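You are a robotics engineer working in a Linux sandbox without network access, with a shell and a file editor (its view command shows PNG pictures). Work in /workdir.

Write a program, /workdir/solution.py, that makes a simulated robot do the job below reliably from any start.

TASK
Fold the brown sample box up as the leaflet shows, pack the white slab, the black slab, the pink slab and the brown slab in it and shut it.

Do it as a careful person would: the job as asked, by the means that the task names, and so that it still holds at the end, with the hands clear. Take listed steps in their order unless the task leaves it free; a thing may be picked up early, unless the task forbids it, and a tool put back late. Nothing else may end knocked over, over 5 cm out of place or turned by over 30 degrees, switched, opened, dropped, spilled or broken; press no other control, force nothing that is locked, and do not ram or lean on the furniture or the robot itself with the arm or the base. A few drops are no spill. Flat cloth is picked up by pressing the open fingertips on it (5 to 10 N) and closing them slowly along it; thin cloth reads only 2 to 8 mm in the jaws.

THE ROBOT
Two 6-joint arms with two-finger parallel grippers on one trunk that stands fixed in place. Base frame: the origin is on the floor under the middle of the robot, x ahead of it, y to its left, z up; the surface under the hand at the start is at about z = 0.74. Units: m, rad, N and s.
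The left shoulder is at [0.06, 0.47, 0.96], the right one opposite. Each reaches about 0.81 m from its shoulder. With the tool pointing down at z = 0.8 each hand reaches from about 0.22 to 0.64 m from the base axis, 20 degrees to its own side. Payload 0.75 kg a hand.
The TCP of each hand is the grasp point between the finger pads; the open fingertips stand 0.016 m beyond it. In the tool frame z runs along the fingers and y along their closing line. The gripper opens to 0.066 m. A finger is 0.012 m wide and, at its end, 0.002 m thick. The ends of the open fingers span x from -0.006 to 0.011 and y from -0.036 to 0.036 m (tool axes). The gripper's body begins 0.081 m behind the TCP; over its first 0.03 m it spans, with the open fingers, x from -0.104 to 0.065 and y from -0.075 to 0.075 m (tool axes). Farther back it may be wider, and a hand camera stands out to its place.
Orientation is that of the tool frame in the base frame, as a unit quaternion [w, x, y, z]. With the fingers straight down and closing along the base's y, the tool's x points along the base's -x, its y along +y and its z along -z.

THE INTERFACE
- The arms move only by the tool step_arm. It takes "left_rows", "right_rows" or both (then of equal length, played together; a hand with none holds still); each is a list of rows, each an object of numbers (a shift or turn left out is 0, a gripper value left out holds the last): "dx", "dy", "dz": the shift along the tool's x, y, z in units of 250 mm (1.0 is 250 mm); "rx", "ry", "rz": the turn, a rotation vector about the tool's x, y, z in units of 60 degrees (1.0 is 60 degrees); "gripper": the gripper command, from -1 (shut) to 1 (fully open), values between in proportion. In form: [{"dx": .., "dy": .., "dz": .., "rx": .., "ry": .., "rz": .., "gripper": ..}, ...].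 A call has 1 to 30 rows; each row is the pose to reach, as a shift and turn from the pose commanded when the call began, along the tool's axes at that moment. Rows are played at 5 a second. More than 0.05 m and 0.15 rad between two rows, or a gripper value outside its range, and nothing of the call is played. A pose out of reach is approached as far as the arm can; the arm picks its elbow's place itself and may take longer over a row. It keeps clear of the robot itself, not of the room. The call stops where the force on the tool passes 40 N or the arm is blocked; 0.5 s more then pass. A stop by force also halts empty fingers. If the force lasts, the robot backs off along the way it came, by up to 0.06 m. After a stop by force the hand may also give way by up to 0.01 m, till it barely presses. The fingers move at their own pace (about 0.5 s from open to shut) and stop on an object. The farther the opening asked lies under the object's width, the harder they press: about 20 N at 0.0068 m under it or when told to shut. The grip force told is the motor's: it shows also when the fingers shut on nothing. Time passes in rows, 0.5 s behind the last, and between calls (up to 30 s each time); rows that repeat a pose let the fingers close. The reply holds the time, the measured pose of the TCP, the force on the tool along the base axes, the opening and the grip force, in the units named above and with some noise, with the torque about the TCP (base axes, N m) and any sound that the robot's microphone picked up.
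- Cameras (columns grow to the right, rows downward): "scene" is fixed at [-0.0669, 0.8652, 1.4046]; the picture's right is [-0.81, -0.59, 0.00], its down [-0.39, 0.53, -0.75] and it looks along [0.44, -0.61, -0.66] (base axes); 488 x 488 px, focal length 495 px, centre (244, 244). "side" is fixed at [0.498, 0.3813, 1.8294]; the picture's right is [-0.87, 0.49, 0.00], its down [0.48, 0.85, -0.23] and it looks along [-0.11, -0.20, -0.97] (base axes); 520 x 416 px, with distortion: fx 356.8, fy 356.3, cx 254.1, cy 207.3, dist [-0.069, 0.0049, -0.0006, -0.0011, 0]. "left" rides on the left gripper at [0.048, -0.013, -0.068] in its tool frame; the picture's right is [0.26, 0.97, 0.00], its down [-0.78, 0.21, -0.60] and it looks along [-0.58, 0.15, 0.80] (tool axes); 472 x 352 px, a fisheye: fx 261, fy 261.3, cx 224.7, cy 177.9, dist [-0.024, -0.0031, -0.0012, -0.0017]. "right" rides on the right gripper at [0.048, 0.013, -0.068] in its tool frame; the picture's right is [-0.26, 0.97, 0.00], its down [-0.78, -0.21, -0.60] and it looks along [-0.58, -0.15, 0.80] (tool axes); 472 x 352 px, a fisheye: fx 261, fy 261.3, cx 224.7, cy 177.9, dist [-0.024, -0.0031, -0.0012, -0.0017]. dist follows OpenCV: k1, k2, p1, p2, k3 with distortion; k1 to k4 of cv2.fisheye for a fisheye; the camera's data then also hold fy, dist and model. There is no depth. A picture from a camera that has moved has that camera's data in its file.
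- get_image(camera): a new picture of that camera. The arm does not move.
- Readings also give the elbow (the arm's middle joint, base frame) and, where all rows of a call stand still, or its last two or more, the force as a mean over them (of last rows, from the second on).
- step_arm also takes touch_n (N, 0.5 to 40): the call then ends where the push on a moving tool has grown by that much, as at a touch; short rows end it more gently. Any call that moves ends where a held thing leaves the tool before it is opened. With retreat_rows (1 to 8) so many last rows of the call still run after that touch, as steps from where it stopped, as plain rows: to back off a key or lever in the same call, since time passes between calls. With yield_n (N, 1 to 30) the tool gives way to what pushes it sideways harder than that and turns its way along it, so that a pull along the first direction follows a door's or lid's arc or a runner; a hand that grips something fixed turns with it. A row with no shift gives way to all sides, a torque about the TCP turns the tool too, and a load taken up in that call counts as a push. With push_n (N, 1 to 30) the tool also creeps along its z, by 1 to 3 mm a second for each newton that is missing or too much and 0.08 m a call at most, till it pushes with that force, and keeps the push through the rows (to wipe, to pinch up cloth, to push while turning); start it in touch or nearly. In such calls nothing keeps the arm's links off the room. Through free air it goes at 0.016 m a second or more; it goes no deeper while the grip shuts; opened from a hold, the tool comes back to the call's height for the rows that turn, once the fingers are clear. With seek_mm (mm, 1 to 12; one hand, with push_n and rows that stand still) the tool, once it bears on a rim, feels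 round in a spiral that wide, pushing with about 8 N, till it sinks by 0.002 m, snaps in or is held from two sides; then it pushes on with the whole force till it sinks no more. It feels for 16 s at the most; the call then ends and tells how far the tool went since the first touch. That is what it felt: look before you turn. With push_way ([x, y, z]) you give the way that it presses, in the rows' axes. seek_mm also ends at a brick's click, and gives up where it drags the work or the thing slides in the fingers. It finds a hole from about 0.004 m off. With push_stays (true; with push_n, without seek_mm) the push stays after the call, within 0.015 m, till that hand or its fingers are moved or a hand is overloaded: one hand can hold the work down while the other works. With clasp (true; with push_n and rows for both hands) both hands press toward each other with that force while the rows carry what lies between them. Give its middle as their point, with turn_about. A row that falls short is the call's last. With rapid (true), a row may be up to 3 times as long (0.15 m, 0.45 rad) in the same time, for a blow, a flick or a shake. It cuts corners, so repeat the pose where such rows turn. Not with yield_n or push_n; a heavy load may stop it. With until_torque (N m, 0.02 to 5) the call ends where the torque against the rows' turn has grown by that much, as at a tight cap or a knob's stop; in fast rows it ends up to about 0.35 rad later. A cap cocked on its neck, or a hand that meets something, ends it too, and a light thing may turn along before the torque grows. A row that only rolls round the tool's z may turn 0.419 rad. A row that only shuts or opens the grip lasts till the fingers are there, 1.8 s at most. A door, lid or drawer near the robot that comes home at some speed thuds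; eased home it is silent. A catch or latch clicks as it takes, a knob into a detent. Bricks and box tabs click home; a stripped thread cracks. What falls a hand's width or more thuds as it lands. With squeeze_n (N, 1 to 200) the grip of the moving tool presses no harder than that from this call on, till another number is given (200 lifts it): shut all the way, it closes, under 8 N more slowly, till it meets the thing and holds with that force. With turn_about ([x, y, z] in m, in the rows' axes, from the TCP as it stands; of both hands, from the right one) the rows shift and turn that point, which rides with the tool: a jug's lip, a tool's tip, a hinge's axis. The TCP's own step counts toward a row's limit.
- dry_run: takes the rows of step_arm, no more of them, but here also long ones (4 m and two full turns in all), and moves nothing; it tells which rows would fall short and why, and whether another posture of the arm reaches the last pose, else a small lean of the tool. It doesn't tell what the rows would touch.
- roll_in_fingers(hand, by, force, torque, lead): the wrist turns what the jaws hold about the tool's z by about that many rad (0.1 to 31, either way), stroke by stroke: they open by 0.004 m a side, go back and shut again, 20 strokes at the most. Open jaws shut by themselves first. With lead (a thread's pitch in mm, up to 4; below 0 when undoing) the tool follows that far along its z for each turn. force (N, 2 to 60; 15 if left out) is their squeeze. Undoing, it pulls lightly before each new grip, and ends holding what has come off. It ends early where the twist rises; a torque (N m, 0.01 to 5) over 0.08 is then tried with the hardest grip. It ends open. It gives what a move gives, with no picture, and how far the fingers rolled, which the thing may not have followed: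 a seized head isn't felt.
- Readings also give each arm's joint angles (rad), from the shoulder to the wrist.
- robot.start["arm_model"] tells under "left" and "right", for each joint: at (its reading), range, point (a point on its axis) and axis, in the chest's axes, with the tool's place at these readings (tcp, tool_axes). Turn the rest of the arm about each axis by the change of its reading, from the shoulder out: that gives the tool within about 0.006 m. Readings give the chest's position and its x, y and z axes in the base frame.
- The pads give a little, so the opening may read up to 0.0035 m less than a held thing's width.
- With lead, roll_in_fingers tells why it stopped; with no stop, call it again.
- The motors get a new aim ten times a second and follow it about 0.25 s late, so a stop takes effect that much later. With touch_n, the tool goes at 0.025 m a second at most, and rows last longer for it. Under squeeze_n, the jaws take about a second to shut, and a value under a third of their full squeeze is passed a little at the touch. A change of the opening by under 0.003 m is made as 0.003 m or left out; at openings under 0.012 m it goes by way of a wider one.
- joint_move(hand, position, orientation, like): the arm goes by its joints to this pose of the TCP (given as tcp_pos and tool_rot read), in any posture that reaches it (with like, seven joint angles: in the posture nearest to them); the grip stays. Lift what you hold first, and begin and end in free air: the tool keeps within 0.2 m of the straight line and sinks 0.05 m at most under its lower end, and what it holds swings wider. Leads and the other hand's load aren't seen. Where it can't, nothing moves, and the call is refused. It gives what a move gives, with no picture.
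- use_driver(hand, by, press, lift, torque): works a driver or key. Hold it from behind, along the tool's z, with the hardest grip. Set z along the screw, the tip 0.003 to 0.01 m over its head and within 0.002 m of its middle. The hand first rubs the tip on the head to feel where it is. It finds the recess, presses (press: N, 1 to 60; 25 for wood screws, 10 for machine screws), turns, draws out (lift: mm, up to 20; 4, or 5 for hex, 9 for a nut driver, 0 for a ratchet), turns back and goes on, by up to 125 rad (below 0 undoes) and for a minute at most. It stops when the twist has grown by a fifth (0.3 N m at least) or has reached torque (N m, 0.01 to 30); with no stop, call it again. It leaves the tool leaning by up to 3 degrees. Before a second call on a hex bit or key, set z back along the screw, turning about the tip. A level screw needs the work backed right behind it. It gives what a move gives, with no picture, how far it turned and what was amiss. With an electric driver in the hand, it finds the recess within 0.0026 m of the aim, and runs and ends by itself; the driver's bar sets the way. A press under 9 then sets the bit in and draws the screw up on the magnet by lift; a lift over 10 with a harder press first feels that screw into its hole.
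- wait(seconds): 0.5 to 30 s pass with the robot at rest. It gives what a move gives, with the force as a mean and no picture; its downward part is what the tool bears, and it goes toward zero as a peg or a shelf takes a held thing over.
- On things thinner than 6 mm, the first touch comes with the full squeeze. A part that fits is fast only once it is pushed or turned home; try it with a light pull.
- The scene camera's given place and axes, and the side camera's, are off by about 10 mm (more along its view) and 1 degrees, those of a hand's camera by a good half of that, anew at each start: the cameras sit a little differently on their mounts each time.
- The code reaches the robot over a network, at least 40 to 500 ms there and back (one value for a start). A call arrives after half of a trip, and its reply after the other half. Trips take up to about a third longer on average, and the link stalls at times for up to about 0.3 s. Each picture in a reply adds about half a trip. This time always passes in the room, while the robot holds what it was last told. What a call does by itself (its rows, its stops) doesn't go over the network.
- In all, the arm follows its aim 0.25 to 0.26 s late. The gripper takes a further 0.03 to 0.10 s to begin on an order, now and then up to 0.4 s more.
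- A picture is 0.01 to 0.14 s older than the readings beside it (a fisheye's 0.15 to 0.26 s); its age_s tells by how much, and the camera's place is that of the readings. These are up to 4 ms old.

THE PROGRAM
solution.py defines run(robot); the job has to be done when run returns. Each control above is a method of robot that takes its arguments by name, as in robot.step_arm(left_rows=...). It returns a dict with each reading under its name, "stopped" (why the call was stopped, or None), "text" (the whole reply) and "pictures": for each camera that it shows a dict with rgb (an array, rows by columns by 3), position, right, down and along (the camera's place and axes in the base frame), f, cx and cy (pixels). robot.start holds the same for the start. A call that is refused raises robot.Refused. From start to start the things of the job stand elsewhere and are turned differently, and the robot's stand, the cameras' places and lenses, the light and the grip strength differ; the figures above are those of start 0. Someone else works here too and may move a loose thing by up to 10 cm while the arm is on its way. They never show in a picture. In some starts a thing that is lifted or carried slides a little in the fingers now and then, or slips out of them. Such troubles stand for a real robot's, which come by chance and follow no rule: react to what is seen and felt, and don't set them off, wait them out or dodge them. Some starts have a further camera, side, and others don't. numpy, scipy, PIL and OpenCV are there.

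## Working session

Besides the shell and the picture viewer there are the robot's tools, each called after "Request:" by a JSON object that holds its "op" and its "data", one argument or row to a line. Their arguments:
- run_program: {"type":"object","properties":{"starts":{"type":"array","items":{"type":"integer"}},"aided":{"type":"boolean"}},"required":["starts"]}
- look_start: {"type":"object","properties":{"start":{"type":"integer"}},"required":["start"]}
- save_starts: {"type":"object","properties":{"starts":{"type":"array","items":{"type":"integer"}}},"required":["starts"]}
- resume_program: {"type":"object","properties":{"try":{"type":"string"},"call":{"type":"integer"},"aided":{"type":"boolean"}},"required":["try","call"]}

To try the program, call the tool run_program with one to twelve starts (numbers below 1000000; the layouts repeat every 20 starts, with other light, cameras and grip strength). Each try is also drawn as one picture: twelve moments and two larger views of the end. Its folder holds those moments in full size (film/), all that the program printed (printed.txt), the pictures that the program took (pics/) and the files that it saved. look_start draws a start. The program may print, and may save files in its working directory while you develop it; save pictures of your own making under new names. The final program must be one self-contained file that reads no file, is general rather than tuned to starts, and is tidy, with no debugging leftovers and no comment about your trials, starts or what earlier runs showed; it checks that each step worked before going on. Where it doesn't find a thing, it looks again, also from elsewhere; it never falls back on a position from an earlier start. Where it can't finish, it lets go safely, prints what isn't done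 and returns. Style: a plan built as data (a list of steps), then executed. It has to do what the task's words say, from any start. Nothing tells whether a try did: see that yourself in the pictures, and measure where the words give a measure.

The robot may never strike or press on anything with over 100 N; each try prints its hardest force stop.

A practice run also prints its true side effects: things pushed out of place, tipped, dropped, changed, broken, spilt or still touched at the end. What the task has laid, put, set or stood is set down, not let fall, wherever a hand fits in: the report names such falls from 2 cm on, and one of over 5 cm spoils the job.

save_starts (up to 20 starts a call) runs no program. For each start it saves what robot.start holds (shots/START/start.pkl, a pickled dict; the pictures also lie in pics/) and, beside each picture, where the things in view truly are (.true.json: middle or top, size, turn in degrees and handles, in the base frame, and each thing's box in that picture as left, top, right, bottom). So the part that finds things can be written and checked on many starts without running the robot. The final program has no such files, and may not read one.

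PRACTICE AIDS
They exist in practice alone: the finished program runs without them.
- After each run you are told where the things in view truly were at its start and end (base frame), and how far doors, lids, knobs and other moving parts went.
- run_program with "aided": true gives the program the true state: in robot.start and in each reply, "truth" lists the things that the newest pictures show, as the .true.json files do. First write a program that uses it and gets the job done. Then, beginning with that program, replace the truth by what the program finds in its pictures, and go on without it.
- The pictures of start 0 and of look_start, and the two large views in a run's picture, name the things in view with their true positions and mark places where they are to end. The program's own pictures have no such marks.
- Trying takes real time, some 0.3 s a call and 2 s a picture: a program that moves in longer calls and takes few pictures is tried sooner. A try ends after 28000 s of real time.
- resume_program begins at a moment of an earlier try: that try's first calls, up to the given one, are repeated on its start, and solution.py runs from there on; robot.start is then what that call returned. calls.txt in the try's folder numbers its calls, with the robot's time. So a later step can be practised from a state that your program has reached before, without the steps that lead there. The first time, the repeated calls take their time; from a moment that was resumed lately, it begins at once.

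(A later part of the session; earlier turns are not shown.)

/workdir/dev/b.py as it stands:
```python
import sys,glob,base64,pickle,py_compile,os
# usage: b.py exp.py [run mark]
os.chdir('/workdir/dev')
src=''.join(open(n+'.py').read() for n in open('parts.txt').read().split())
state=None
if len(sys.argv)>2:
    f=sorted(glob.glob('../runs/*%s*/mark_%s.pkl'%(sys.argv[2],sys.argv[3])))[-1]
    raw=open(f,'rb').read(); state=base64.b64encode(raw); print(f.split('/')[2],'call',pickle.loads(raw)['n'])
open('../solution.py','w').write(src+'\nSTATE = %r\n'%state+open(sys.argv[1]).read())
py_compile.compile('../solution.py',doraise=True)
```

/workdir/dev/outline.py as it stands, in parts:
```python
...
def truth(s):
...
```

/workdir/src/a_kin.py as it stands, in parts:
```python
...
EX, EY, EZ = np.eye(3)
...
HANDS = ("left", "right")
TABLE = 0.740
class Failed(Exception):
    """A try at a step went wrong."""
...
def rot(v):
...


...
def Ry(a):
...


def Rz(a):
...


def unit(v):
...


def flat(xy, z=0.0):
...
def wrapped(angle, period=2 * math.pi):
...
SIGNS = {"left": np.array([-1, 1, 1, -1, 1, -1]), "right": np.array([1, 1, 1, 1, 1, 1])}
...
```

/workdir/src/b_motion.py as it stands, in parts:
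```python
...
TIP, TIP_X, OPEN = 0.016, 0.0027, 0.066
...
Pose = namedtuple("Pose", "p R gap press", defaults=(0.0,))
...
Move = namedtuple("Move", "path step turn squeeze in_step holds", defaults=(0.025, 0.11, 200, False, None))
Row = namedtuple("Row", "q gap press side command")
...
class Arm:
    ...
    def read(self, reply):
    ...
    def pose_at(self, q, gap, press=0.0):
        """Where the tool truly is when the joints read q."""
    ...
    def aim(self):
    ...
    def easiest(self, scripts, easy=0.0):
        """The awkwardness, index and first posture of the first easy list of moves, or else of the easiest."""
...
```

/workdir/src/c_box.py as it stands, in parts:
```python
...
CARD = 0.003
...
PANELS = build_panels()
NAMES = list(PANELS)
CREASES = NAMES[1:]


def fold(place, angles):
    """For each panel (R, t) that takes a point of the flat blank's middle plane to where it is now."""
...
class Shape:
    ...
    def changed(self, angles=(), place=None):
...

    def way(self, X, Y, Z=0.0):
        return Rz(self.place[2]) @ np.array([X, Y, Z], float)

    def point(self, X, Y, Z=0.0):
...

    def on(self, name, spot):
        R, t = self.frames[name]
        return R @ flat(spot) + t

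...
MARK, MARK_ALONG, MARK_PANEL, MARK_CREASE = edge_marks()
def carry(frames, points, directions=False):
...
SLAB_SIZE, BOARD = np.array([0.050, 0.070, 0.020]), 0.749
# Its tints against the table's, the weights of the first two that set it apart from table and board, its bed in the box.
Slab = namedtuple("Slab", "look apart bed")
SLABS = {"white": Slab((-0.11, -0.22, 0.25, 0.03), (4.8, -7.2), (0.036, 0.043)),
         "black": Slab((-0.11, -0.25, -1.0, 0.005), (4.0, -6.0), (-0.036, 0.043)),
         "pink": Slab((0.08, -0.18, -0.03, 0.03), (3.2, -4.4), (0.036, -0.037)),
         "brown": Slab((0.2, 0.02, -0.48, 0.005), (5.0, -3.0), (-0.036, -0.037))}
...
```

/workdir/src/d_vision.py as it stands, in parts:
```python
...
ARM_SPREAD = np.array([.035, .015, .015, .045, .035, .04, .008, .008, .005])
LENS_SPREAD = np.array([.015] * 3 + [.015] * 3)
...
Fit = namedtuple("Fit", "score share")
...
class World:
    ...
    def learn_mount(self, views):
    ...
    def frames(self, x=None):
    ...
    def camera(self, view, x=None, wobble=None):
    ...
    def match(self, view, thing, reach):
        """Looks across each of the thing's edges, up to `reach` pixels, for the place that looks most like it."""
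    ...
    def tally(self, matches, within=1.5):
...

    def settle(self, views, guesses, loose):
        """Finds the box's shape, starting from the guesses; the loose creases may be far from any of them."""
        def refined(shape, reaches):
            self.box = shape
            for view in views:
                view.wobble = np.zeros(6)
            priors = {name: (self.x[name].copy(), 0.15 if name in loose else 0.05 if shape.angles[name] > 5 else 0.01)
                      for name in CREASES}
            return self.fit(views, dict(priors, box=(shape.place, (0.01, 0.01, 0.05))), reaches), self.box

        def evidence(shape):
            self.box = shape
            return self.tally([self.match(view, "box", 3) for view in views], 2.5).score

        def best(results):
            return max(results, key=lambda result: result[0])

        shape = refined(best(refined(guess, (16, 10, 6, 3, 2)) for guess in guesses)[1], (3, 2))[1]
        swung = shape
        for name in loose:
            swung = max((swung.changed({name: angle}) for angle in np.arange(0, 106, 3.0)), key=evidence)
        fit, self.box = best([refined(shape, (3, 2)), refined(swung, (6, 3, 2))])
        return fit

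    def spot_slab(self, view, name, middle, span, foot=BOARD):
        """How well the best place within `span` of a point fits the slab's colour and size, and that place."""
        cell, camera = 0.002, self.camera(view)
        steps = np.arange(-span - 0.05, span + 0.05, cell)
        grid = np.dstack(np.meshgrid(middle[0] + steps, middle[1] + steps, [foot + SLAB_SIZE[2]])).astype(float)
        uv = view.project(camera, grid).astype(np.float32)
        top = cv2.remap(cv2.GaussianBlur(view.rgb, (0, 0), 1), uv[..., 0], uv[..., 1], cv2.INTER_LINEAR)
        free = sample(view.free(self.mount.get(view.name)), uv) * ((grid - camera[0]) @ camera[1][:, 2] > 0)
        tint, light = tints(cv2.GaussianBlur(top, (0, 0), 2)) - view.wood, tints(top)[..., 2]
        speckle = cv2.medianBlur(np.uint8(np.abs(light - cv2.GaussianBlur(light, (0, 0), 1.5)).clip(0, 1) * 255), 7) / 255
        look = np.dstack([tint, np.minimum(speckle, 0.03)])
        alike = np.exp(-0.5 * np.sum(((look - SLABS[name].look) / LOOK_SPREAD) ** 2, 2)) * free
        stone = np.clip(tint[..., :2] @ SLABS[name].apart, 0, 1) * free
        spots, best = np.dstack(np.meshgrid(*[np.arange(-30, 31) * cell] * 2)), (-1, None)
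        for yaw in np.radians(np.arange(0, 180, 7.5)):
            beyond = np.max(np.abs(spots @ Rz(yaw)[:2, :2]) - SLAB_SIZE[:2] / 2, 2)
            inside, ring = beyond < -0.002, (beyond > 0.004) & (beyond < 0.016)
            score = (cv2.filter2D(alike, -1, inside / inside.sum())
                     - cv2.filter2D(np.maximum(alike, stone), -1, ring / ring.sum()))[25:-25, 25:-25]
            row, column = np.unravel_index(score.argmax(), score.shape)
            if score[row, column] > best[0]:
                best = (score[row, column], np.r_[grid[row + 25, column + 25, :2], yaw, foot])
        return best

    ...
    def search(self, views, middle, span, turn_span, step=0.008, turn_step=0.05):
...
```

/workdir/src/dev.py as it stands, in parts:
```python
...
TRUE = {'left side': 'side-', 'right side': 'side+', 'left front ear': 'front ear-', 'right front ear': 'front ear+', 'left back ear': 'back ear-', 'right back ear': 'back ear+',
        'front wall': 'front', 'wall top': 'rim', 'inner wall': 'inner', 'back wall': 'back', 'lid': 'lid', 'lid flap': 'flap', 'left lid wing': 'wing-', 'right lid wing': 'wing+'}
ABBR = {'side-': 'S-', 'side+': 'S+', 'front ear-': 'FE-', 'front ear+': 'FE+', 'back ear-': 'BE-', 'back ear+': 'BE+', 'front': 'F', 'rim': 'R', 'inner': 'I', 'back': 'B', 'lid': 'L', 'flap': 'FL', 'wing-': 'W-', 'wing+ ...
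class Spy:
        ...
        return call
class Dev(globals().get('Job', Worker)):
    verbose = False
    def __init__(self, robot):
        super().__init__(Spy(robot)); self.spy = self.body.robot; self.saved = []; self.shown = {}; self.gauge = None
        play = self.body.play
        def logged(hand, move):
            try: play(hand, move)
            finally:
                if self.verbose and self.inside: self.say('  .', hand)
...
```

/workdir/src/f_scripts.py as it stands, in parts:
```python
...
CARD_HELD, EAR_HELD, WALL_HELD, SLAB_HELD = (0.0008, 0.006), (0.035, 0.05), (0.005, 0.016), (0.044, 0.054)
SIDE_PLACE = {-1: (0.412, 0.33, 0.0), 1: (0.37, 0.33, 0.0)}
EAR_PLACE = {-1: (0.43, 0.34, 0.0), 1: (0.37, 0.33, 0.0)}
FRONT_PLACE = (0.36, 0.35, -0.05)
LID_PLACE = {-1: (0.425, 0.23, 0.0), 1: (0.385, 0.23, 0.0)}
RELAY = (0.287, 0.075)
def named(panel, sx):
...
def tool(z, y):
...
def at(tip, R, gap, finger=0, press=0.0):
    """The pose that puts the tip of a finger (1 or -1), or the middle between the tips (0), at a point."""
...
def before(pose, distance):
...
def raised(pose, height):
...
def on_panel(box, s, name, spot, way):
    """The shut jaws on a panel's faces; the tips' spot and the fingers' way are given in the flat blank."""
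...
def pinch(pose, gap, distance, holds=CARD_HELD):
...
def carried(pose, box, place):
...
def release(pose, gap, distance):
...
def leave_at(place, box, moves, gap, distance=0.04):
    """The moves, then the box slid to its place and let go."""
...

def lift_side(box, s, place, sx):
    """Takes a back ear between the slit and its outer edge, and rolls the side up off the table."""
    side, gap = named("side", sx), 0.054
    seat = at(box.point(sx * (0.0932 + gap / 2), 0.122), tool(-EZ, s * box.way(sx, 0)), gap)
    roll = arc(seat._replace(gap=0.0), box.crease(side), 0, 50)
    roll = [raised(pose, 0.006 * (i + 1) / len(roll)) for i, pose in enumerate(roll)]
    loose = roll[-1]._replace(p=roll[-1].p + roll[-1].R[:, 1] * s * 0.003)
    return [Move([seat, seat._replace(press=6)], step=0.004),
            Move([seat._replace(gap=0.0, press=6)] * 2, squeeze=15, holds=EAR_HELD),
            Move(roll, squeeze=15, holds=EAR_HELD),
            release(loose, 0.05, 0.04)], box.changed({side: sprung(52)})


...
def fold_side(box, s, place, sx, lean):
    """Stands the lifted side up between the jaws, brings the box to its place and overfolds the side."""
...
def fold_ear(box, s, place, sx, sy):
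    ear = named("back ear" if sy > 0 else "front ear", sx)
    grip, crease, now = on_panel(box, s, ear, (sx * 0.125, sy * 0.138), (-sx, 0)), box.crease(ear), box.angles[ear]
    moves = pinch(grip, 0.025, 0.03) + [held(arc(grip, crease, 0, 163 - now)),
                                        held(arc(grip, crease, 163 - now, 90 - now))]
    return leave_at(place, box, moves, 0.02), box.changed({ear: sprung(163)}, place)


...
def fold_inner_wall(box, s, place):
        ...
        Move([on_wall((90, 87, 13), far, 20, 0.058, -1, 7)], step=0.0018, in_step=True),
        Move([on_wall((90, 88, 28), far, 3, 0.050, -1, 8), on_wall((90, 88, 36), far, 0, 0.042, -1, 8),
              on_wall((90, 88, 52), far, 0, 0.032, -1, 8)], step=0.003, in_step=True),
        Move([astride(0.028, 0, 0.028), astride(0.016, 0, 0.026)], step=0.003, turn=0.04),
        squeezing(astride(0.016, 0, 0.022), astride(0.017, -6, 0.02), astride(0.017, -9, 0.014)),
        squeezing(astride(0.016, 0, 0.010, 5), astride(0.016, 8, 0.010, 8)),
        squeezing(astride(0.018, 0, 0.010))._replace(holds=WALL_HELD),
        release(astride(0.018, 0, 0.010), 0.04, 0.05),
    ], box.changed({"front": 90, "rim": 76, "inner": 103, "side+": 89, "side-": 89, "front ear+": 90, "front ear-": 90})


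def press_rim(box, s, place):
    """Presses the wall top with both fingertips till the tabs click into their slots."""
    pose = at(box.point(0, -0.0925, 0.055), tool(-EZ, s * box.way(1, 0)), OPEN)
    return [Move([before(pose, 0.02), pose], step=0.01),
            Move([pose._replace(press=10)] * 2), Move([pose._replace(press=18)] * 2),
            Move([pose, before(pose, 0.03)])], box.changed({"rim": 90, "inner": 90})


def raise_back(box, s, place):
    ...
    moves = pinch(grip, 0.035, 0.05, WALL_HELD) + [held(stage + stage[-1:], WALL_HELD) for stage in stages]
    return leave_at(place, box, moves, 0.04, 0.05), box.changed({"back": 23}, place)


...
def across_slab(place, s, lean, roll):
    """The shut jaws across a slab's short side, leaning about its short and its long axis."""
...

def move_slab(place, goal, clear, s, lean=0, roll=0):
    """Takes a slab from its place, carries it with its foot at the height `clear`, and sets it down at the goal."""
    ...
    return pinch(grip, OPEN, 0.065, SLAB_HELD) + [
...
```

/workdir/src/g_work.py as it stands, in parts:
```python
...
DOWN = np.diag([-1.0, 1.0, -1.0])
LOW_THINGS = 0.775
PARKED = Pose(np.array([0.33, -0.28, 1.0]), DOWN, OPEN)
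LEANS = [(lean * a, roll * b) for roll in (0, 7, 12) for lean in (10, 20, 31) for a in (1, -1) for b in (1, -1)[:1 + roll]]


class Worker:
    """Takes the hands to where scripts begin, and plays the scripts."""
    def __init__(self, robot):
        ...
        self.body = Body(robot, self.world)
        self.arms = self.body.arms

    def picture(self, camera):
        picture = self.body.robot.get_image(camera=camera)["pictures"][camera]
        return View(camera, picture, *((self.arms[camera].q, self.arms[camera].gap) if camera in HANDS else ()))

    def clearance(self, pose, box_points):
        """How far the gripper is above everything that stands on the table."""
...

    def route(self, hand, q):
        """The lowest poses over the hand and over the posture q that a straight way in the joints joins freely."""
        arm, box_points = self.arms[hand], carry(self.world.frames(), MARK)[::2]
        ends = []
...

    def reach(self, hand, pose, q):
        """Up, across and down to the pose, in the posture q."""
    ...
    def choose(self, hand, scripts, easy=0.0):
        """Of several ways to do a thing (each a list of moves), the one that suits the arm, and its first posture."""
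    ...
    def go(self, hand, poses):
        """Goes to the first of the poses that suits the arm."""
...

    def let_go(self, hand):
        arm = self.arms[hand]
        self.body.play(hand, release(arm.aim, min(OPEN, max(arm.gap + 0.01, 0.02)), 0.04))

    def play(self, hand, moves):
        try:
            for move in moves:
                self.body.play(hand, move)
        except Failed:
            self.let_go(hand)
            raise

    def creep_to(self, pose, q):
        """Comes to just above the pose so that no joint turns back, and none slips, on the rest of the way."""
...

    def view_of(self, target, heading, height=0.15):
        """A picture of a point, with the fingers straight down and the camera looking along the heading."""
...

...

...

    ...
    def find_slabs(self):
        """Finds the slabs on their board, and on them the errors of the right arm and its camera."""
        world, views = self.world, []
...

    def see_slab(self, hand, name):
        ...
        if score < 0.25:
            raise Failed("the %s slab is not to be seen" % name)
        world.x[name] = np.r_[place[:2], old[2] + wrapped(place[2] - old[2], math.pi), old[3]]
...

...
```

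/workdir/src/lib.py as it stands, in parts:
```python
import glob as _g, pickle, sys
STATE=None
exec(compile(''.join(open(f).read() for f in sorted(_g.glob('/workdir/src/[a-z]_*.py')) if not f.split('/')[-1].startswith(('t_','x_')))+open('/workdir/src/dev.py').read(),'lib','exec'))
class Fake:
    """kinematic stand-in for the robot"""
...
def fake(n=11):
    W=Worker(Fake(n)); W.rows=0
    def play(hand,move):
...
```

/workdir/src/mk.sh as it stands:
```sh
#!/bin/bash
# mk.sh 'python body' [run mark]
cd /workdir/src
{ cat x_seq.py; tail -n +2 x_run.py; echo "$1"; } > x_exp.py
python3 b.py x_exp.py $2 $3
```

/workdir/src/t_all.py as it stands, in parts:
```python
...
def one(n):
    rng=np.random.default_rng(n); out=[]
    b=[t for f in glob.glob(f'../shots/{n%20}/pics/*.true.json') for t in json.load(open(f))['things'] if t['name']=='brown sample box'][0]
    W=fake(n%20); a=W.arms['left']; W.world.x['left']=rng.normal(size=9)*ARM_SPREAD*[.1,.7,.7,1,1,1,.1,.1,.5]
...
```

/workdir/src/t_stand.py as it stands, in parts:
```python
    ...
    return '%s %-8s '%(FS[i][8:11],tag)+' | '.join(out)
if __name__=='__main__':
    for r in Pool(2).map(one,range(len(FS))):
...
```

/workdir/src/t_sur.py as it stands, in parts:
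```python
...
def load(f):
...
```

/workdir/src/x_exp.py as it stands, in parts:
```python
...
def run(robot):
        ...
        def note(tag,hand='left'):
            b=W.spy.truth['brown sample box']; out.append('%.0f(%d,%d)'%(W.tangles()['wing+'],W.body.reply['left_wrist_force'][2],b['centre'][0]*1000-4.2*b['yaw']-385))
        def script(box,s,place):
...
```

```bash
cd /workdir/src; cp -r /workdir/src /workdir/dev/src_before_job; python3 - <<'EOF'
import re
# ---- vision: settle
s=open('d_vision.py').read()
a=s.index("    def settle(self"); b=s.index("    def spot_slab(")
s=s[:a]+'''    def settle(self, views, guesses, loose):
        """Finds the box's shape, starting from the guesses, of which the first is the likeliest. The loose creases
        may be far from any of them."""
        def refined(shape, reaches):
            self.box = shape
            for view in views:
                view.wobble = np.zeros(6)
            priors = {name: (self.x[name].copy(), 0.15 if name in loose else 0.04)
                      for name in CREASES if name in loose or shape.may_give(name)}
            return self.fit(views, dict(priors, box=(shape.place, (0.01, 0.01, 0.05))), reaches), self.box

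        def evidence(shape):
            self.box = shape
            return self.tally([self.match(view, "box", 3) for view in views], 2.5).score

        def best(first, *others):
            other = max(others, key=lambda result: result[0], default=first)
            return other if other[0].score > first[0].score + 4 * len(views) else first

        shape = swung = refined(best(*(refined(guess, (16, 10, 6, 3, 2)) for guess in guesses))[1], (3, 2))[1]
        for name in loose:
            swung = max((swung.changed({name: angle}) for angle in np.arange(0, 106, 3.0)), key=evidence)
        fit, self.box = best(refined(shape, (3, 2)), refined(swung, (6, 3, 2)))
        return fit

'''+s[b:]
s=s.replace('''        speckle = cv2.medianBlur(np.uint8(np.abs(light - cv2.GaussianBlur(light, (0, 0), 1.5)).clip(0, 1) * 255), 7) / 255
''','''        grain = np.abs(light - cv2.GaussianBlur(light, (0, 0), 1.5))
        speckle = cv2.medianBlur(np.uint8(grain.clip(0, 1) * 255), 7) / 255
''')
open('d_vision.py','w').write(s)
# ---- box
s=open('c_box.py').read()
s=s.replace('''CREASES = NAMES[1:]
''','''CREASES = NAMES[1:]
# The creases that the tabs of the inner wall lock.
LOCKED = {"front": 90, "rim": 76, "inner": 103, "side+": 89, "side-": 89, "front ear+": 90, "front ear-": 90}
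''')
s=s.replace('''    def way(self, X, Y, Z=0.0):''','''    def may_give(self, name):
        """Whether a crease can shift by itself: it is not locked, and its panel does not lie flat on the table."""
        if name in LOCKED and self.angles["front"] > 80 or name == "base":
            return False
        return self.angles[name] > 5 or self.may_give(PANELS[name][0])

    def way(self, X, Y, Z=0.0):''')
s=s.replace('''    def on(self, name, spot):''','''    def own(self, point):
        """A point's X and Y."""
        return (flat(point) - flat(self.place)) @ Rz(self.place[2])[:, :2]

    def on(self, name, spot):''')
s=s.replace("# Its tints against the table's, the weights of the first two that set it apart from table and board, its bed in the box.",
"# A slab's tints against the table's; the weights of the first two that set it apart from what it lies on;\n# and its bed in the box.")
open('c_box.py','w').write(s)
# ---- scripts
s=open('f_scripts.py').read()
s=s.replace('''    ], box.changed({"front": 90, "rim": 76, "inner": 103, "side+": 89, "side-": 89, "front ear+": 90, "front ear-": 90})''','''    ], box.changed(LOCKED)''')
s=s.replace('''            Move([pose._replace(press=10)] * 2), Move([pose._replace(press=18)] * 2),
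''','''            Move([pose._replace(press=10)] * 2), Move([pose._replace(press=21)] * 2),
''')
s=s.replace('''box.changed({"back": 23}, place)''','''box.changed({**LOCKED, "back": 23}, place)''')
s=s.replace('''def lift_side(box, s, place, sx):''','''def drag_blank(box, s, place):
    """Slides the box along under the open fingertips."""
    pose = at(box.point(0, 0.03, CARD), tool(-EZ, s * box.way(0, 1)), OPEN)
    there = carried(pose, box, place)
    return [Move([before(pose, 0.03), pose, pose._replace(press=5)], step=0.006),
            Move([there._replace(press=5)], step=0.012, turn=0.05),
            Move([there, before(there, 0.03)])], box.changed(place=place)


def drag_by_side(box, s, place, sx):
    grip = on_panel(box, s, named("side", sx), (sx * 0.122, 0), (-sx, 0))
    return leave_at(place, box, pinch(grip, 0.025, 0.04), 0.02), box.changed(place=place)


def lift_side(box, s, place, sx):''')
a=s.index("def move_slab(")
s=s[:a]+'''def take_slab(place, clear, s, lean, roll):
    """Grips a slab and lifts its foot to the height `clear`."""
    grip = across_slab(place, s, lean, roll)
    return pinch(grip, OPEN, 0.065, SLAB_HELD) + [Move([raised(grip, clear - place[3])], step=0.012, holds=SLAB_HELD)]


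def set_slab(goal, clear, s, lean, roll):
    """Carries the slab over to the goal and sets it down there."""
    down = across_slab(goal, s, lean, roll)
    return [Move([raised(down, clear - goal[3])], step=0.02, holds=SLAB_HELD),
            Move([raised(down, 0.008), down._replace(press=2), down._replace(press=2)], step=0.008, holds=SLAB_HELD),
            release(down, 0.06, 0.065)]
'''
open('f_scripts.py','w').write(s)
# ---- worker
s=open('g_work.py').read()
a=s.index("    def view_of(self")
head=s[:a]
head=head.replace('''PARKED = Pose(np.array([0.33, -0.28, 1.0]), DOWN, OPEN)
LEANS = [(lean * a, roll * b) for roll in (0, 7, 12) for lean in (10, 20, 31) for a in (1, -1) for b in (1, -1)[:1 + roll]]
''','')
head=head.replace('''        self.arms = self.body.arms

''','''        self.arms = self.body.arms
        self.doubts = []

''')
head=head.replace('''    def clearance(self''','''    def box_points(self):
        """Points of the box, and of the other shapes that it may have till it has been seen again."""
        return np.vstack([carry(shape.frames, MARK)[::3] for shape in [self.world.box] + self.doubts])

    def clearance(self''')
head=head.replace("carry(self.world.frames(), MARK)[::2]","self.box_points()")
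a=head.index("    def let_go("); b=head.index("    def play(self")
head=head[:a]+'''    def let_go(self, hand):
        """Opens the jaws and draws them back; where they are caught, opens them wider and draws them up."""
        arm = self.arms[hand]
        try:
            self.body.play(hand, release(arm.aim, min(OPEN, max(arm.gap + 0.01, 0.02)), 0.04))
        except Failed:
            pose = arm.aim._replace(gap=min(OPEN, arm.gap + 0.015))
            self.body.play(hand, Move([pose, pose, raised(pose, 0.05)], step=0.01))

'''+head[b:]
head+='''    def view_of(self, hand, target, heading, height=0.15):
        """A picture of a point, with the fingers straight down and the camera looking along the heading."""
        box_points = self.box_points()

        def pose_for(heading):
            for rise in np.arange(0, 0.2, 0.02):
                p = target + Rz(heading) @ np.array([-0.68, 0, 1]) * (height + rise)
                pose = Pose(np.r_[np.clip(p[0], 0.27, 0.52), p[1:]], Rz(heading) @ DOWN, OPEN)
                if self.clearance(pose, box_points) > 0.025:
                    break
            return pose

        poses = [pose_for(heading + change) for change in (0, 0.3, -0.3, 0.6, -0.6)]
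        self.go(hand, [pose._replace(p=pose.p + k * (HIGH[hand].p - pose.p)) for k in (0, 0.3, 0.6) for pose in poses])
        return self.picture(hand)
'''
head=head.replace("LOW_THINGS = 0.775\n",'''LOW_THINGS = 0.775
HIGH = {"left": Pose(np.array([0.33, 0.28, 1.06]), Ry(0.25) @ DOWN, OPEN),
        "right": Pose(np.array([0.33, -0.30, 1.0]), DOWN, OPEN)}
''')
open('g_work.py','w').write(head)
EOF
cat > h_job.py <<'EOF'


# ---------------------------------------------------------------- the job

HEADINGS = np.radians([-135, -45, 45, 135])
LEANS = {"left": [(0, 0), (8, 0), (-8, 0), (20, 0), (-20, 0)],
         "right": [(lean * a, roll * b) for roll in (0, 7, 12) for lean in (10, 20, 31)
                   for a in (1, -1) for b in (1, -1)[:1 + roll]]}


class Lost(Exception):
    """A thing cannot be found."""


class Job(Worker):
    """Finds the things, does the steps, and sees how they came out."""

    def __init__(self, robot):
        super().__init__(robot)
        self.moved = False

    # ------------------------------------------------------------ finding the box

    def find_blank(self):
        """Finds the flat blank, and on it the errors of the left arm and of the cameras."""
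        world = self.world
        self.go("right", [HIGH["right"]])
        for _ in range(3):
            scene = self.picture("scene")
            world.search([scene], np.array([0.39, 0.24, 0.1]), 0.2, 0.8, 0.01, 0.06)
            world.fit([scene], {"box": (world.x["box"], (0.05, 0.05, 0.1)), "scene": (0, LENS_SPREAD)}, (6, 4, 3, 2))
            views = []
            for X, Y, Z, heading, lean in ((0, 0, .16, 0, (0, 0)), (0, -.08, .10, -1.2, (.35, 0)),
                                           (-.04, .08, .10, -1.9, (-.3, .2)), (0, .2, .10, -.6, (-.3, -.3)),
                                           (.02, 0, .09, .6, (0, -.4)), (-.06, -.03, .09, -.3, (.2, .3))):
                p, R = world.box.point(X, Y, Z), rot(flat(lean)) @ Rz(heading) @ DOWN
                p[0] = np.clip(p[0], 0.29, 0.46)
                self.go("left", [Pose(p + k * (HIGH["left"].p - p), R, OPEN) for k in (0, 0.2, 0.4, 0.7)])
                views.append(self.picture("left"))
            world.learn_mount(views)
            world.search(views[:3], world.x["box"], 0.05, 0.15, 0.005, 0.03)
            fit = world.fit(views, {"box": (world.x["box"].copy(), (0.05, 0.05, 0.1)), "left": (0, ARM_SPREAD)},
                            (24, 16, 12, 8, 5, 3, 2))
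            if fit.share > 0.72:
                world.fit([scene], {"box": (world.x["box"].copy(), 1e-5), "scene": (0, LENS_SPREAD)}, (10, 6, 4, 3, 2))
                return fit
            world.x.update(left=np.zeros(9), scene=np.zeros(6))
            self.go("left", [HIGH["left"]])
        raise Lost("the flat box is not to be seen")

    def find_box(self, guesses):
        """From high up, finds roughly where the box stands; returns the guesses of its shape, moved there."""
        world = self.world
        self.doubts = [guess.changed(place=guess.place + (x, y, 0))
                       for guess in guesses[:2] for x, y in product((-0.05, 0.05), repeat=2)] + guesses
        self.go("left", [HIGH["left"]])
        views, middle, found = [self.picture("scene"), self.picture("left")], np.mean([g.place for g in guesses], 0), []
        for guess in guesses[:2]:
            world.box = guess
            found.append((world.search(views, middle, 0.18, 0.8, 0.01, 0.06), world.x["box"]))
        return [guess.changed(place=max(found, key=lambda f: f[0])[1]) for guess in guesses]

    def survey(self, guesses, loose=(), sure=True):
        """Looks at the box from all round and fits its place and shape."""
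        middle = np.mean([np.mean(PANELS[name][3], 0)[1] for name in loose or ["base"]])
        for least in (0.6, 0.5, 0.45):
            self.doubts = guesses = guesses if sure else self.find_box(guesses)
            self.world.box = guesses[0]
            target = guesses[0].point(0, np.clip(0.8 * middle, -0.04, 0.2), 0.02 + 0.05 * (middle > 0.15))
            views = [self.view_of("left", target, heading) for heading in HEADINGS]
            if self.world.settle(views, guesses, loose).share > least:
                self.doubts = []
                return views
            sure = False
        raise Lost("the box is not to be seen")

    def look_closely(self, correct):
        """From just before a script begins: whether the box is still there. With `correct`, what is left
        between picture and model is taken as the hand's own error."""
        world, view, box = self.world, self.picture("left"), self.world.box
        fit = world.fit([view], {"box": (box.place, (0.003, 0.003, 0.02))}, (8, 5, 3, 2))
        there = fit.share > 0.55 and math.dist(box.place[:2], world.x["box"][:2]) < 0.008
        if there and correct:
            eye, M = world.camera(view, wobble=np.zeros(6))[0], rot(view.wobble[3:])
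            self.arms["left"].fix = (M, eye + view.wobble[:3] - M @ eye)
        else:
            world.box = box
        return there

    # ------------------------------------------------------------ folding

    def fold(self, scripts, loose, leave, exact=False):
        """Carries out, with the left hand, the one of the scripts that suits it, and looks at the outcome."""
        scripts = [partial(script, s=s, place=leave) for script in scripts for s in (1, -1)]
        was = self.world.box
        index, q = self.choose("left", [script(was)[0] for script in scripts])
        first = scripts[index](was)[0][0].path[0]
        try:
            self.creep_to(first, q) if exact else self.reach("left", first, q)
            if not self.look_closely(exact) and not self.moved:
                raise Failed("the box is not where it was")
        except Failed:
            self.survey([was], sure=False)
            self.moved = math.dist(was.place[:2], self.world.x["box"][:2]) < 0.005
            raise
        self.moved, was = False, self.world.box
        moves, after = scripts[index](was)
        try:
            self.play("left", moves)
        except Failed:
            self.survey([was, after], loose, sure=False)
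            raise
        self.survey([after, was.changed(place=after.place)], loose)

    def put_in_place(self, place):
        """Slides the box back if it stands far from where a step needs it."""
        box = self.world.box
        if math.dist(box.place[:2], place[:2]) > 0.03 or abs(box.place[2] - place[2]) > 0.17:
            sides = [partial(drag_by_side, sx=sx) for sx in (1, -1) if box.angles[named("side", sx)] > 60]
            self.fold(sides or [drag_blank], (), place)

    def effort(self, sx):
        """How awkward it is to begin with this side."""
        lifted = self.world.box.changed({named("side", sx): 22})
        lifts = [lift_side(lifted, s, None, sx)[0] for s in (1, -1)]
        folds = [fold_side(lifted, s, SIDE_PLACE[sx], sx, lean)[0] for s in (1, -1) for lean in (0, 15, -15)]
        return max(self.arms["left"].easiest(lifts)[0], self.arms["left"].easiest(folds)[0])

    def lift(self, step, leave, sx):
        if self.effort(sx) > 6:
            self.put_in_place(step.place)
        self.fold([partial(lift_side, sx=sx)], [named("side", sx)], leave, exact=True)

    def stand_up(self, step, leave, sx):
        if self.effort(sx) > 8:
            self.put_in_place(step.place)
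        self.fold([partial(fold_side, sx=sx, lean=lean) for lean in (0, 15, -15)], [named("side", sx)], leave)

    def bend(self, step, leave, scripts, loose):
        self.put_in_place(step.place)
        self.fold(scripts, loose, leave)

    def lock(self, step, leave):
        self.bend(step, leave, [fold_inner_wall], ["front", "rim", "inner"])
        if self.world.box.angles["front"] > 80:
            self.world.box = self.world.box.changed(LOCKED)

    def is_bent(self, **least):
        return all(self.world.box.angles[name] > angle for name, angle in least.items())

    # ------------------------------------------------------------ packing

    def find_slabs(self, step, leave):
        """Finds the slabs on their board, and on them the errors of the right arm and its camera."""
        world, views = self.world, []
        self.go("left", [HIGH["left"]])
        world.x["right"] = np.zeros(9)
        for x, y, heading in ((0.31, -0.10, 0.9), (0.33, -0.10, 0.0), (0.36, -0.23, -0.2)):
            self.go("right", [Pose(np.array([x, y, 1.0]), Rz(heading) @ DOWN, OPEN)])
            views.append(self.picture("right"))
        world.learn_mount(views)
        found = {name: max((world.spot_slab(view, name, (0.47, -0.15), 0.25) for view in views), key=lambda f: f[0])[1]
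                 for name in SLABS}
        middle = np.median(list(found.values()), 0)
        for heading, lean in ((0.9, -0.25), (-0.6, -0.1), (0.2, -0.45)):
            R = Rz(heading) @ Ry(lean) @ DOWN
            p = flat(middle, BOARD) - 0.17 * R @ unit([-0.25, 0, 1])
            self.go("right", [Pose(p + k * (HIGH["right"].p - p), R, OPEN) for k in (0, 0.2, 0.4, 0.6)])
            views.append(self.picture("right"))
        world.learn_mount(views)
        world.x.update(found)
        priors = {name: (place.copy(), (0.05, 0.05, 0.3, 0.0005)) for name, place in found.items()}
        fit = world.fit(views[1:], dict(priors, right=(0, ARM_SPREAD)), (24, 16, 12, 8, 5, 3, 2))
        if fit.share < 0.6:
            for name in SLABS:
                del world.x[name]
            raise Failed("the slabs are not clearly seen")
        return fit

    def knows_slabs(self):
        return all(name in self.world.x for name in SLABS)

    def see_slab(self, hand, name):
        """Looks for the slab round the place where it should be; returns how far it lies from there."""
        world, view, old = self.world, self.picture(hand), self.world.x[name]
        score, place = world.spot_slab(view, name, old, 0.12, old[3])
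        if score < 0.25:
            raise Failed("the %s slab is not where it should be" % name)
        world.x[name] = np.r_[place[:2], old[2] + wrapped(place[2] - old[2], math.pi), old[3]]
        world.fit([view], {name: (world.x[name].copy(), (0.02, 0.02, 0.2, 0.005))})
        return math.dist(old[:2], world.x[name][:2])

    def seek_slab(self, name, places):
        """Looks for a slab round each of the places in turn, from higher up and from two sides."""
        world = self.world
        for place in places:
            hand, other = HANDS if place[1] > 0.03 else HANDS[::-1]
            self.go(other, [HIGH[other]])
            views = [self.view_of(hand, flat(place, TABLE), heading - 0.7 * SIGNS[hand][0] * -1, 0.17)
                     for heading in (-0.6, 0.6)]
            score, found = max((world.spot_slab(view, name, place, 0.16, TABLE + CARD) for view in views),
                               key=lambda f: f[0])
            if score > 0.3:
                world.x[name] = found
                if world.fit(views, {name: (found.copy(), (0.02, 0.02, 0.2, 0.01))}).share > 0.4:
                    return
        raise Lost("the %s slab is not to be seen" % name)

    def carry_slab(self, hand, name, goal, clear):
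        """Takes a slab to the goal, and sees that it lies there."""
        world, arm, origin = self.world, self.arms[hand], self.world.x[name]
        grips = [(goal + (0, 0, half, 0), dict(clear=clear, s=s, lean=lean, roll=roll))
                 for lean, roll in LEANS[hand] for s in (1, -1) for half in (0, math.pi)]
        index, q = self.choose(hand, (take_slab(origin, **way) + set_slab(end, **way) for end, way in grips), 1.2)
        goal, way = grips[index]
        try:
            self.reach(hand, take_slab(origin, **way)[0].path[0], q)
            if self.see_slab(hand, name) > 0.015:
                return self.carry_slab(hand, name, goal, clear)
            origin = world.x[name]
            try:
                for move in take_slab(origin, **way) + set_slab(goal, **way):
                    self.body.play(hand, move)
            except Failed:
                if SLAB_HELD[0] < arm.gap < SLAB_HELD[1]:
                    self.play(hand, [Move([raised(arm.aim, 0.02)])] + set_slab(origin, **way))
                else:
                    self.let_go(hand)
                raise
            world.x[name] = goal
            self.see_slab(hand, name)
        except Failed:
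            self.seek_slab(name, [arm.aim.p, origin, goal])
            raise

    def fetch(self, step, leave, name):
        """The right hand sets the slab down within the left hand's reach."""
        self.go("right", [HIGH["right"]])
        self.survey([self.world.box])
        self.put_in_place(step.place)
        self.go("left", [HIGH["left"]])
        self.carry_slab("right", name, np.array([*RELAY, 0, TABLE]), 0.783)

    def is_fetched(self, name):
        return self.world.x[name][1] > RELAY[1] - 0.04

    def pack(self, step, leave, name):
        self.go("right", [HIGH["right"]])
        self.survey([self.world.box])
        box = self.world.box
        self.carry_slab("left", name, np.r_[box.point(*SLABS[name].bed)[:2], box.place[2], TABLE + CARD], 0.812)
        if math.dist(self.world.box.own(self.world.x[name]), SLABS[name].bed) < 0.015:
            self.packed.add(name)

    def is_packed(self, name):
        return name in self.packed

    def shut(self, step, leave):
        self.survey([self.world.box], ["back", "lid", "flap"])
        self.bend(step, leave, [shut_lid], ["back", "lid"])
EOF
python3 - <<'EOF'
s=open('/workdir/src/h_job.py').read()
s=s.replace("        self.moved = False\n","        self.moved, self.packed = False, set()\n",1)
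s=s.replace("heading - 0.7 * SIGNS[hand][0] * -1","heading + 0.7 * SIGNS[hand][0]")
open('/workdir/src/h_job.py','w').write(s)
EOF
cat > i_plan.py <<'EOF'


# ---------------------------------------------------------------- the plan

# A step: its stage, its title, where the box is to stand for it, how it is done, and how it is told that it is done.
Step = namedtuple("Step", "stage title place do done")
TRIES = 6


def bent(crease, least):
    return partial(Job.is_bent, **{crease: least})


def bending(stage, title, place, scripts, creases, least):
    """A step that is done when the first of its creases stands at more than the least angle."""
    return Step(stage, title, place, partial(Job.bend, scripts=scripts, loose=creases), bent(creases[0], least))


def plan(first):
    """The job in the leaflet's order; `first` is the side to begin with."""
    steps, where = [], {-1: "near", 1: "far"}
    for sx in (first, -first):
        side = named("side", sx)
        steps += [Step("sides", "lift the %s side" % where[sx], SIDE_PLACE[-1], partial(Job.lift, sx=sx), bent(side, 15)),
                  Step("sides", "stand the %s side up" % where[sx], SIDE_PLACE[sx], partial(Job.stand_up, sx=sx),
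                       bent(side, 60))]
    for sx, (sy, ear) in product((-first, first), ((-1, "front ear"), (1, "back ear"))):
        steps += [bending("ears", "fold the %s %s in" % (where[sx], ear), EAR_PLACE[sx],
                          [partial(fold_ear, sx=sx, sy=sy)], [named(ear, sx)], 66)]
    steps += [
        bending("front", "lift the front wall", FRONT_PLACE, [partial(lift_front, sx=sx) for sx in (-1, 1)], ["front"], 17),
        bending("front", "raise the front wall", FRONT_PLACE, [raise_front], ["front"], 33),
        bending("front", "fold the wall top over", FRONT_PLACE, [fold_rim], ["rim", "front"], 25),
        Step("front", "fold the inner wall down", FRONT_PLACE, Job.lock, bent("front", 80)),
        bending("back", "raise the back wall", FRONT_PLACE, [raise_back], ["back", "lid"], 13),
        Step("back", "press the tabs home", LID_PLACE[1], partial(Job.bend, scripts=[press_rim], loose=["back", "lid"]),
             bent("rim", 84))]
    steps += [bending("lid", "raise the %s wing" % where[sx], LID_PLACE[sx], [partial(raise_wing, sx=sx)],
                      [named("wing", sx)], 33) for sx in (1, -1)]
    steps += [bending("lid", "fold the flap in", LID_PLACE[1], [raise_flap], ["flap"], 40)]
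    steps += [bending("lid", "fold the %s wing in" % where[sx], LID_PLACE[sx], [partial(overfold, sx=sx)],
                      [named("wing", sx)], 83) for sx in (-1, 1)]
    steps += [Step("slabs", "find the slabs", LID_PLACE[1], Job.find_slabs, Job.knows_slabs)]
    for name in SLABS:
        steps += [Step(name, "fetch the %s slab" % name, LID_PLACE[1], partial(Job.fetch, name=name),
                       partial(Job.is_fetched, name=name)),
                  Step(name, "pack the %s slab" % name, LID_PLACE[1], partial(Job.pack, name=name),
                       partial(Job.is_packed, name=name))]
    return steps + [Step("shut", "shut the lid", LID_PLACE[1], Job.shut, partial(Job.is_bent, back=75, lid=82))]


def execute(job, steps):
    """Stage by stage, takes up the first step that is not done; `steps` keeps what remains."""
    tries = Counter()
    while steps:
        stage = [step for step in steps if step.stage == steps[0].stage]
        step = next((step for step in stage if not step.done(job)), None)
        if step is None:
            del steps[:len(stage)]
            continue
        tries[step.title] += 1
        if tries[step.title] > TRIES:
            raise Failed("could not %s" % step.title)
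        try:
            step.do(job, step, (steps[steps.index(step) + 1:] or [step])[0].place)
        except Failed as trouble:
            print("Trouble at '%s': %s" % (step.title, trouble))


def run(robot):
    job, steps = Job(robot), plan(-1)
    try:
        job.find_blank()
        steps = plan(min((1, -1), key=job.effort))
        execute(job, steps)
        print("The box is folded, packed and shut.")
    except (Failed, Lost) as trouble:
        print("Stopped: %s. Not done: %s." % (trouble, "; ".join(step.title for step in steps)))
EOF
```

```text
(no output)
```

```bash
cd /workdir/src; python3 - <<'EOF'
s=open('h_job.py').read()
s=s.replace('''    def fold(self, scripts, loose, leave, exact=False):
        """Carries out, with the left hand, the one of the scripts that suits it, and looks at the outcome."""''','''    def fold(self, scripts, loose, leave, exact=False, sprung_back=None):
        """Carries out, with the left hand, the one of the scripts that suits it, and looks at the outcome.
        `sprung_back` holds the angles that the creases go to where the fold does not hold."""''')
s=s.replace('''        moves, after = scripts[index](was)
        try:
            self.play("left", moves)
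        except Failed:
            self.survey([was, after], loose, sure=False)
            raise
        self.survey([after, was.changed(place=after.place)], loose)
''','''        moves, after = scripts[index](was)
        undone = was.changed(sprung_back or {})
        try:
            self.play("left", moves)
        except Failed:
            self.survey([undone, after, was], loose, sure=False)
            raise
        self.survey([after, undone.changed(place=after.place)], loose)
''')
s=s.replace('''    def bend(self, step, leave, scripts, loose):
        self.put_in_place(step.place)
        self.fold(scripts, loose, leave)
''','''    def bend(self, step, leave, scripts, loose, sprung_back=None):
        self.put_in_place(step.place)
        self.fold(scripts, loose, leave, sprung_back=sprung_back)
''')
s=s.replace('''["front", "rim", "inner"])''','''["front", "rim", "inner"], {"front": 48, "rim": 43, "inner": 20})''')
s=s.replace('''[shut_lid], ["back", "lid"])''','''[shut_lid], ["back", "lid"], {"back": 48, "lid": 54})''')
open('h_job.py','w').write(s)
s=open('dev.py').read()
a=s.index("class Dev(")
s=s[:a]+'''LOG = open('log.txt', 'w') if 'run' in globals() and not globals().get('OFFLINE') else None
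def log(*a):
    LOG.write(' '.join(map(str, a)) + '\\n'); LOG.flush()
class Dev(Job):
    KEEP = ('first', 'moved', 'packed', 'doubts_')
    def __init__(self, robot):
        super().__init__(Spy(robot)); self.spy = self.body.robot; self.nsaved = 0; self.shown = {}; self.gauge = None; self.title = 'start'; self.t0 = time.time(); self.doubts_ = None
        play = self.body.play
        def logged(hand, move):
            try: play(hand, move)
            finally:
                if self.inside: self.say('  .', hand)
        self.body.play = logged; self.inside = False
        if STATE:
            d = pickle.loads(base64.b64decode(STATE))
            self.spy.n, self.gauge = d['n'], d['gauge']; self.spy.truth = {**d['truth'], **self.spy.truth}
            self.world.x.update(d['x']); self.world.mount = d['mount']
            for k, v in d.get('more', {}).items(): setattr(self, k, v)
            for h, a in self.arms.items(): a.bias, a.fix, a.last = d['arms'][h][0], d['arms'][h][1], Row(*d['arms'][h][2])
    def mark(self):
        pickle.dump(dict(n=self.spy.n, gauge=self.gauge, truth=self.spy.truth, x=self.world.x, mount=self.world.mount, more={k: getattr(self, k, None) for k in self.KEEP},
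                         arms={h: (a.bias, a.fix, tuple(a.last)) for h, a in self.arms.items()}), open('mark_%d.pkl' % self.spy.n, 'wb'))
    def play(self, hand, moves):
        self.inside = True
        try: super().play(hand, moves)
        finally: self.inside = False
    def tplace(self):
        b = self.spy.truth['brown sample box']; return np.array([b['centre'][0], b['centre'][1], math.radians(b['yaw'])])
    def tangles(self):
        return {n: self.spy.truth['brown sample box ' + k]['now'] for k, n in TRUE.items() if 'brown sample box ' + k in self.spy.truth}
    def tbox(self):
        if 'brown sample box' not in self.spy.truth: return None
        if self.gauge is None: self.gauge = self.tplace(), self.world.x['box'].copy()
        t0, b0 = self.gauge
        return self.world.box.changed(self.tangles(), b0 + np.r_[(Rz(b0[2] - t0[2]) @ flat(self.tplace() - t0))[:2], (self.tplace() - t0)[2]])
    def say(self, tag, hand='left'):
        a = self.arms[hand]; s = ''
        if 'brown sample box' in self.spy.truth:
            b = self.spy.truth['brown sample box']; A = self.tangles()
            s = 'box %d,%d y%d' % (*(np.array(b['centre'][:2]) * 1000).round(), b['yaw']) + (' t%d' % b['tilt'] if b['tilt'] else '')
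            s += ''.join(' %s=%.0f' % (ABBR[k], v) for k, v in A.items() if abs(v - self.shown.get(k, 0)) > 2.5)
            self.shown.update({k: v for k, v in A.items() if abs(v - self.shown.get(k, 0)) > 2.5})
        if tag == '  .': tag += ' e%s F%s g%.1f' % (((a.pose_at(a.q, 0).p - a.aim.p) * 1000).round().astype(int), np.round(self.body.reply[hand + '_wrist_force']).astype(int), a.gap * 1000)
        log(tag, '|', s, self.spy.heard); self.spy.heard = ''
    def keep(self, tag, views, **more):
        t = self.tbox(); self.nsaved += 1
        pickle.dump(dict(tag=tag, title=self.title, views=[(v.name, v.lens, v.joints, v.gap) for v in views], x={k: x.copy() for k, x in self.world.x.items()}, mount=dict(self.world.mount),
                         true=t and (t.place, t.angles), truth=dict(self.spy.truth), **more), open('views_%03d.pkl' % self.nsaved, 'wb'))
    def picture(self, camera):
        v = super().picture(camera); self.recent = (getattr(self, 'recent', []) + [v])[-8:]; return v
    def survey(self, guesses, loose=(), sure=True):
        settle = self.world.settle
        def watched(views, guesses, loose):
            fit = settle(views, guesses, loose); b, t = self.world.box, self.tbox()
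            self.keep('survey', views, guesses=[(g.place, g.angles) for g in guesses], loose=list(loose))
            self.say('  survey#%d q%.2f %s' % (self.nsaved, fit.share, ' '.join('%s%.0f' % (ABBR[k], b.angles[k]) for k in loose)) + (' d%s %s' % (((b.place - t.place) * [1000, 1000, 57]).round().astype(int),
                     ' '.join('%s%+.0f' % (ABBR[k], b.angles[k] - t.angles[k]) for k in CREASES if abs(b.angles[k] - t.angles[k]) > 4)) if t else ''))
            return fit
        self.world.settle = watched
        try: return super().survey(guesses, loose, sure)
        finally: del self.world.settle
    def find_box(self, guesses):
        g = super().find_box(guesses); t = self.tbox(); self.keep('find', self.recent[-2:], guesses=[(g.place, g.angles) for g in guesses])
        self.say('  find#%d %s' % (self.nsaved, t and (g[0].place - t.place) * [1000, 1000, 57])); return g
    def look_closely(self, correct):
        r = super().look_closely(correct); self.keep('standoff', self.recent[-1:]); self.say('  standoff#%d %s' % (self.nsaved, r)); return r
    def slab(self, name):
        t = self.spy.truth.get(name + ' slab')
        return '%s est %s' % (name, self.world.x[name] * [1000, 1000, 57.3, 1000]) + (' true %s y%d t%d' % (np.array(t['centre']) * 1000, t['yaw'], t['tilt']) if t else '')
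    def see_slab(self, hand, name):
        old = self.world.x[name].copy()
        try: return super().see_slab(hand, name)
        finally: self.keep('see', self.recent[-1:], name=name, old=old); self.say('  see#%d %s %s' % (self.nsaved, hand, self.slab(name)))
    def seek_slab(self, name, places):
        try: return super().seek_slab(name, places)
        finally: self.keep('seek', self.recent[-2:], name=name); self.say('  seek#%d %s' % (self.nsaved, self.slab(name)))
def run(robot):
    W = Dev(robot); steps = plan(-1)
    def wrap(step):
        def do(job, step_, leave):
            W.title = step.title; W.mark(); log('== %s (mark %d, %.0f s)' % (step.title, W.spy.n, time.time() - W.t0))
            try: return step.do(job, step, leave)
            except Failed as e: log('  FAILED', e); raise Failed('@%d ' % W.spy.n + str(e)[-90:])
            finally:
                if step.stage == 'slabs' and W.knows_slabs(): W.keep('slabs', W.recent[-6:]); [log('  ', W.slab(k)) for k in SLABS]
        return step._replace(do=do)
    try:
        if not STATE:
            fit = W.find_blank(); W.tbox(); W.keep('blank', W.recent[-7:]); W.say('calib %.2f %s efforts %.1f %.1f' % (fit.share, W.world.x['left'] * 1000, W.effort(1), W.effort(-1))); W.first = min((1, -1), key=W.effort)
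        steps = [wrap(s) for s in plan(W.first)]
        steps = steps[:next((i + 1 for i, s in enumerate(steps) if s.title == UNTIL), len(steps))]
        execute(W, steps); print('DONE', end=' ')
    except (Failed, Lost) as e: print('STOPPED', e)
    except Exception: print(traceback.format_exc()[-900:])
    W.picture('scene'); W.say('end'); print('%d calls %.0f s' % (W.spy.n, time.time() - W.t0))
UNTIL = None
'''
open('dev.py','w').write(s)
s=open('lib.py').read()
s=s.replace("STATE=None","STATE=None; OFFLINE=True").replace("W=Worker(Fake(n))","W=Job(Fake(n))")
open('lib.py','w').write(s)
open('mk.sh','w').write('''#!/bin/bash
# mk.sh 'python body' [run mark]
cd /workdir/src
echo "$1" > x_exp.py
python3 b.py x_exp.py $2 $3
''')
EOF
cat > t_job.py <<'EOF'
# kinematic check of the whole job with a blind stand-in robot
from lib import *
import json,glob
from multiprocessing import Pool
def one(n):
    rng=np.random.default_rng(n); out=[]
    T={t['name']:t for f in glob.glob(f'../shots/{n%20}/pics/*.true.json') for t in json.load(open(f))['things']}; b=T['brown sample box']
    W=fake(n%20); W.world.x['left']=rng.normal(size=9)*ARM_SPREAD*[.1,.7,.7,1,1,1,.1,.1,.5]
    W.world.box=W.world.box.changed(place=np.array((*b['centre'][:2],np.radians(b['yaw'])))+rng.normal(size=3)*[.008,.008,.02])
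    W.picture=lambda c:None; W.look_closely=lambda c:True; W.see_slab=lambda h,n:0
    def settle(v,g,l): W.world.box=g[0].changed(place=g[0].place+rng.normal(size=3)*[.003,.003,.02]); return Fit(1,1)
    W.world.settle=settle
    for k in SLABS: W.world.x[k]=np.array([*T[k+' slab']['centre'][:2],np.radians(T[k+' slab']['yaw']),BOARD])
    t=time.time(); steps=plan(min((1,-1),key=W.effort))
    try: W.go('right',[HIGH['right']]); execute(W,steps); return n,'ok',W.rows,round(time.time()-t)
    except (Failed,Lost) as e: return n,str(e)
if __name__=='__main__':
    for r in Pool(2).map(one,map(int,sys.argv[1:])): print(r)
EOF
time python3 t_job.py 11 4
```

```text
Trouble at 'shut the lid': the left hand has no room to work there
Trouble at 'shut the lid': the left hand has no room to work there
Trouble at 'shut the lid': the left hand has no room to work there
Trouble at 'shut the lid': the left hand has no room to work there
Trouble at 'shut the lid': the left hand has no room to work there
Trouble at 'shut the lid': the left hand has no room to work there
(11, 'could not shut the lid')
(4, 'ok', 2170, 5)
real	0m6.296s
user	0m11.537s
sys	0m0.077s
```

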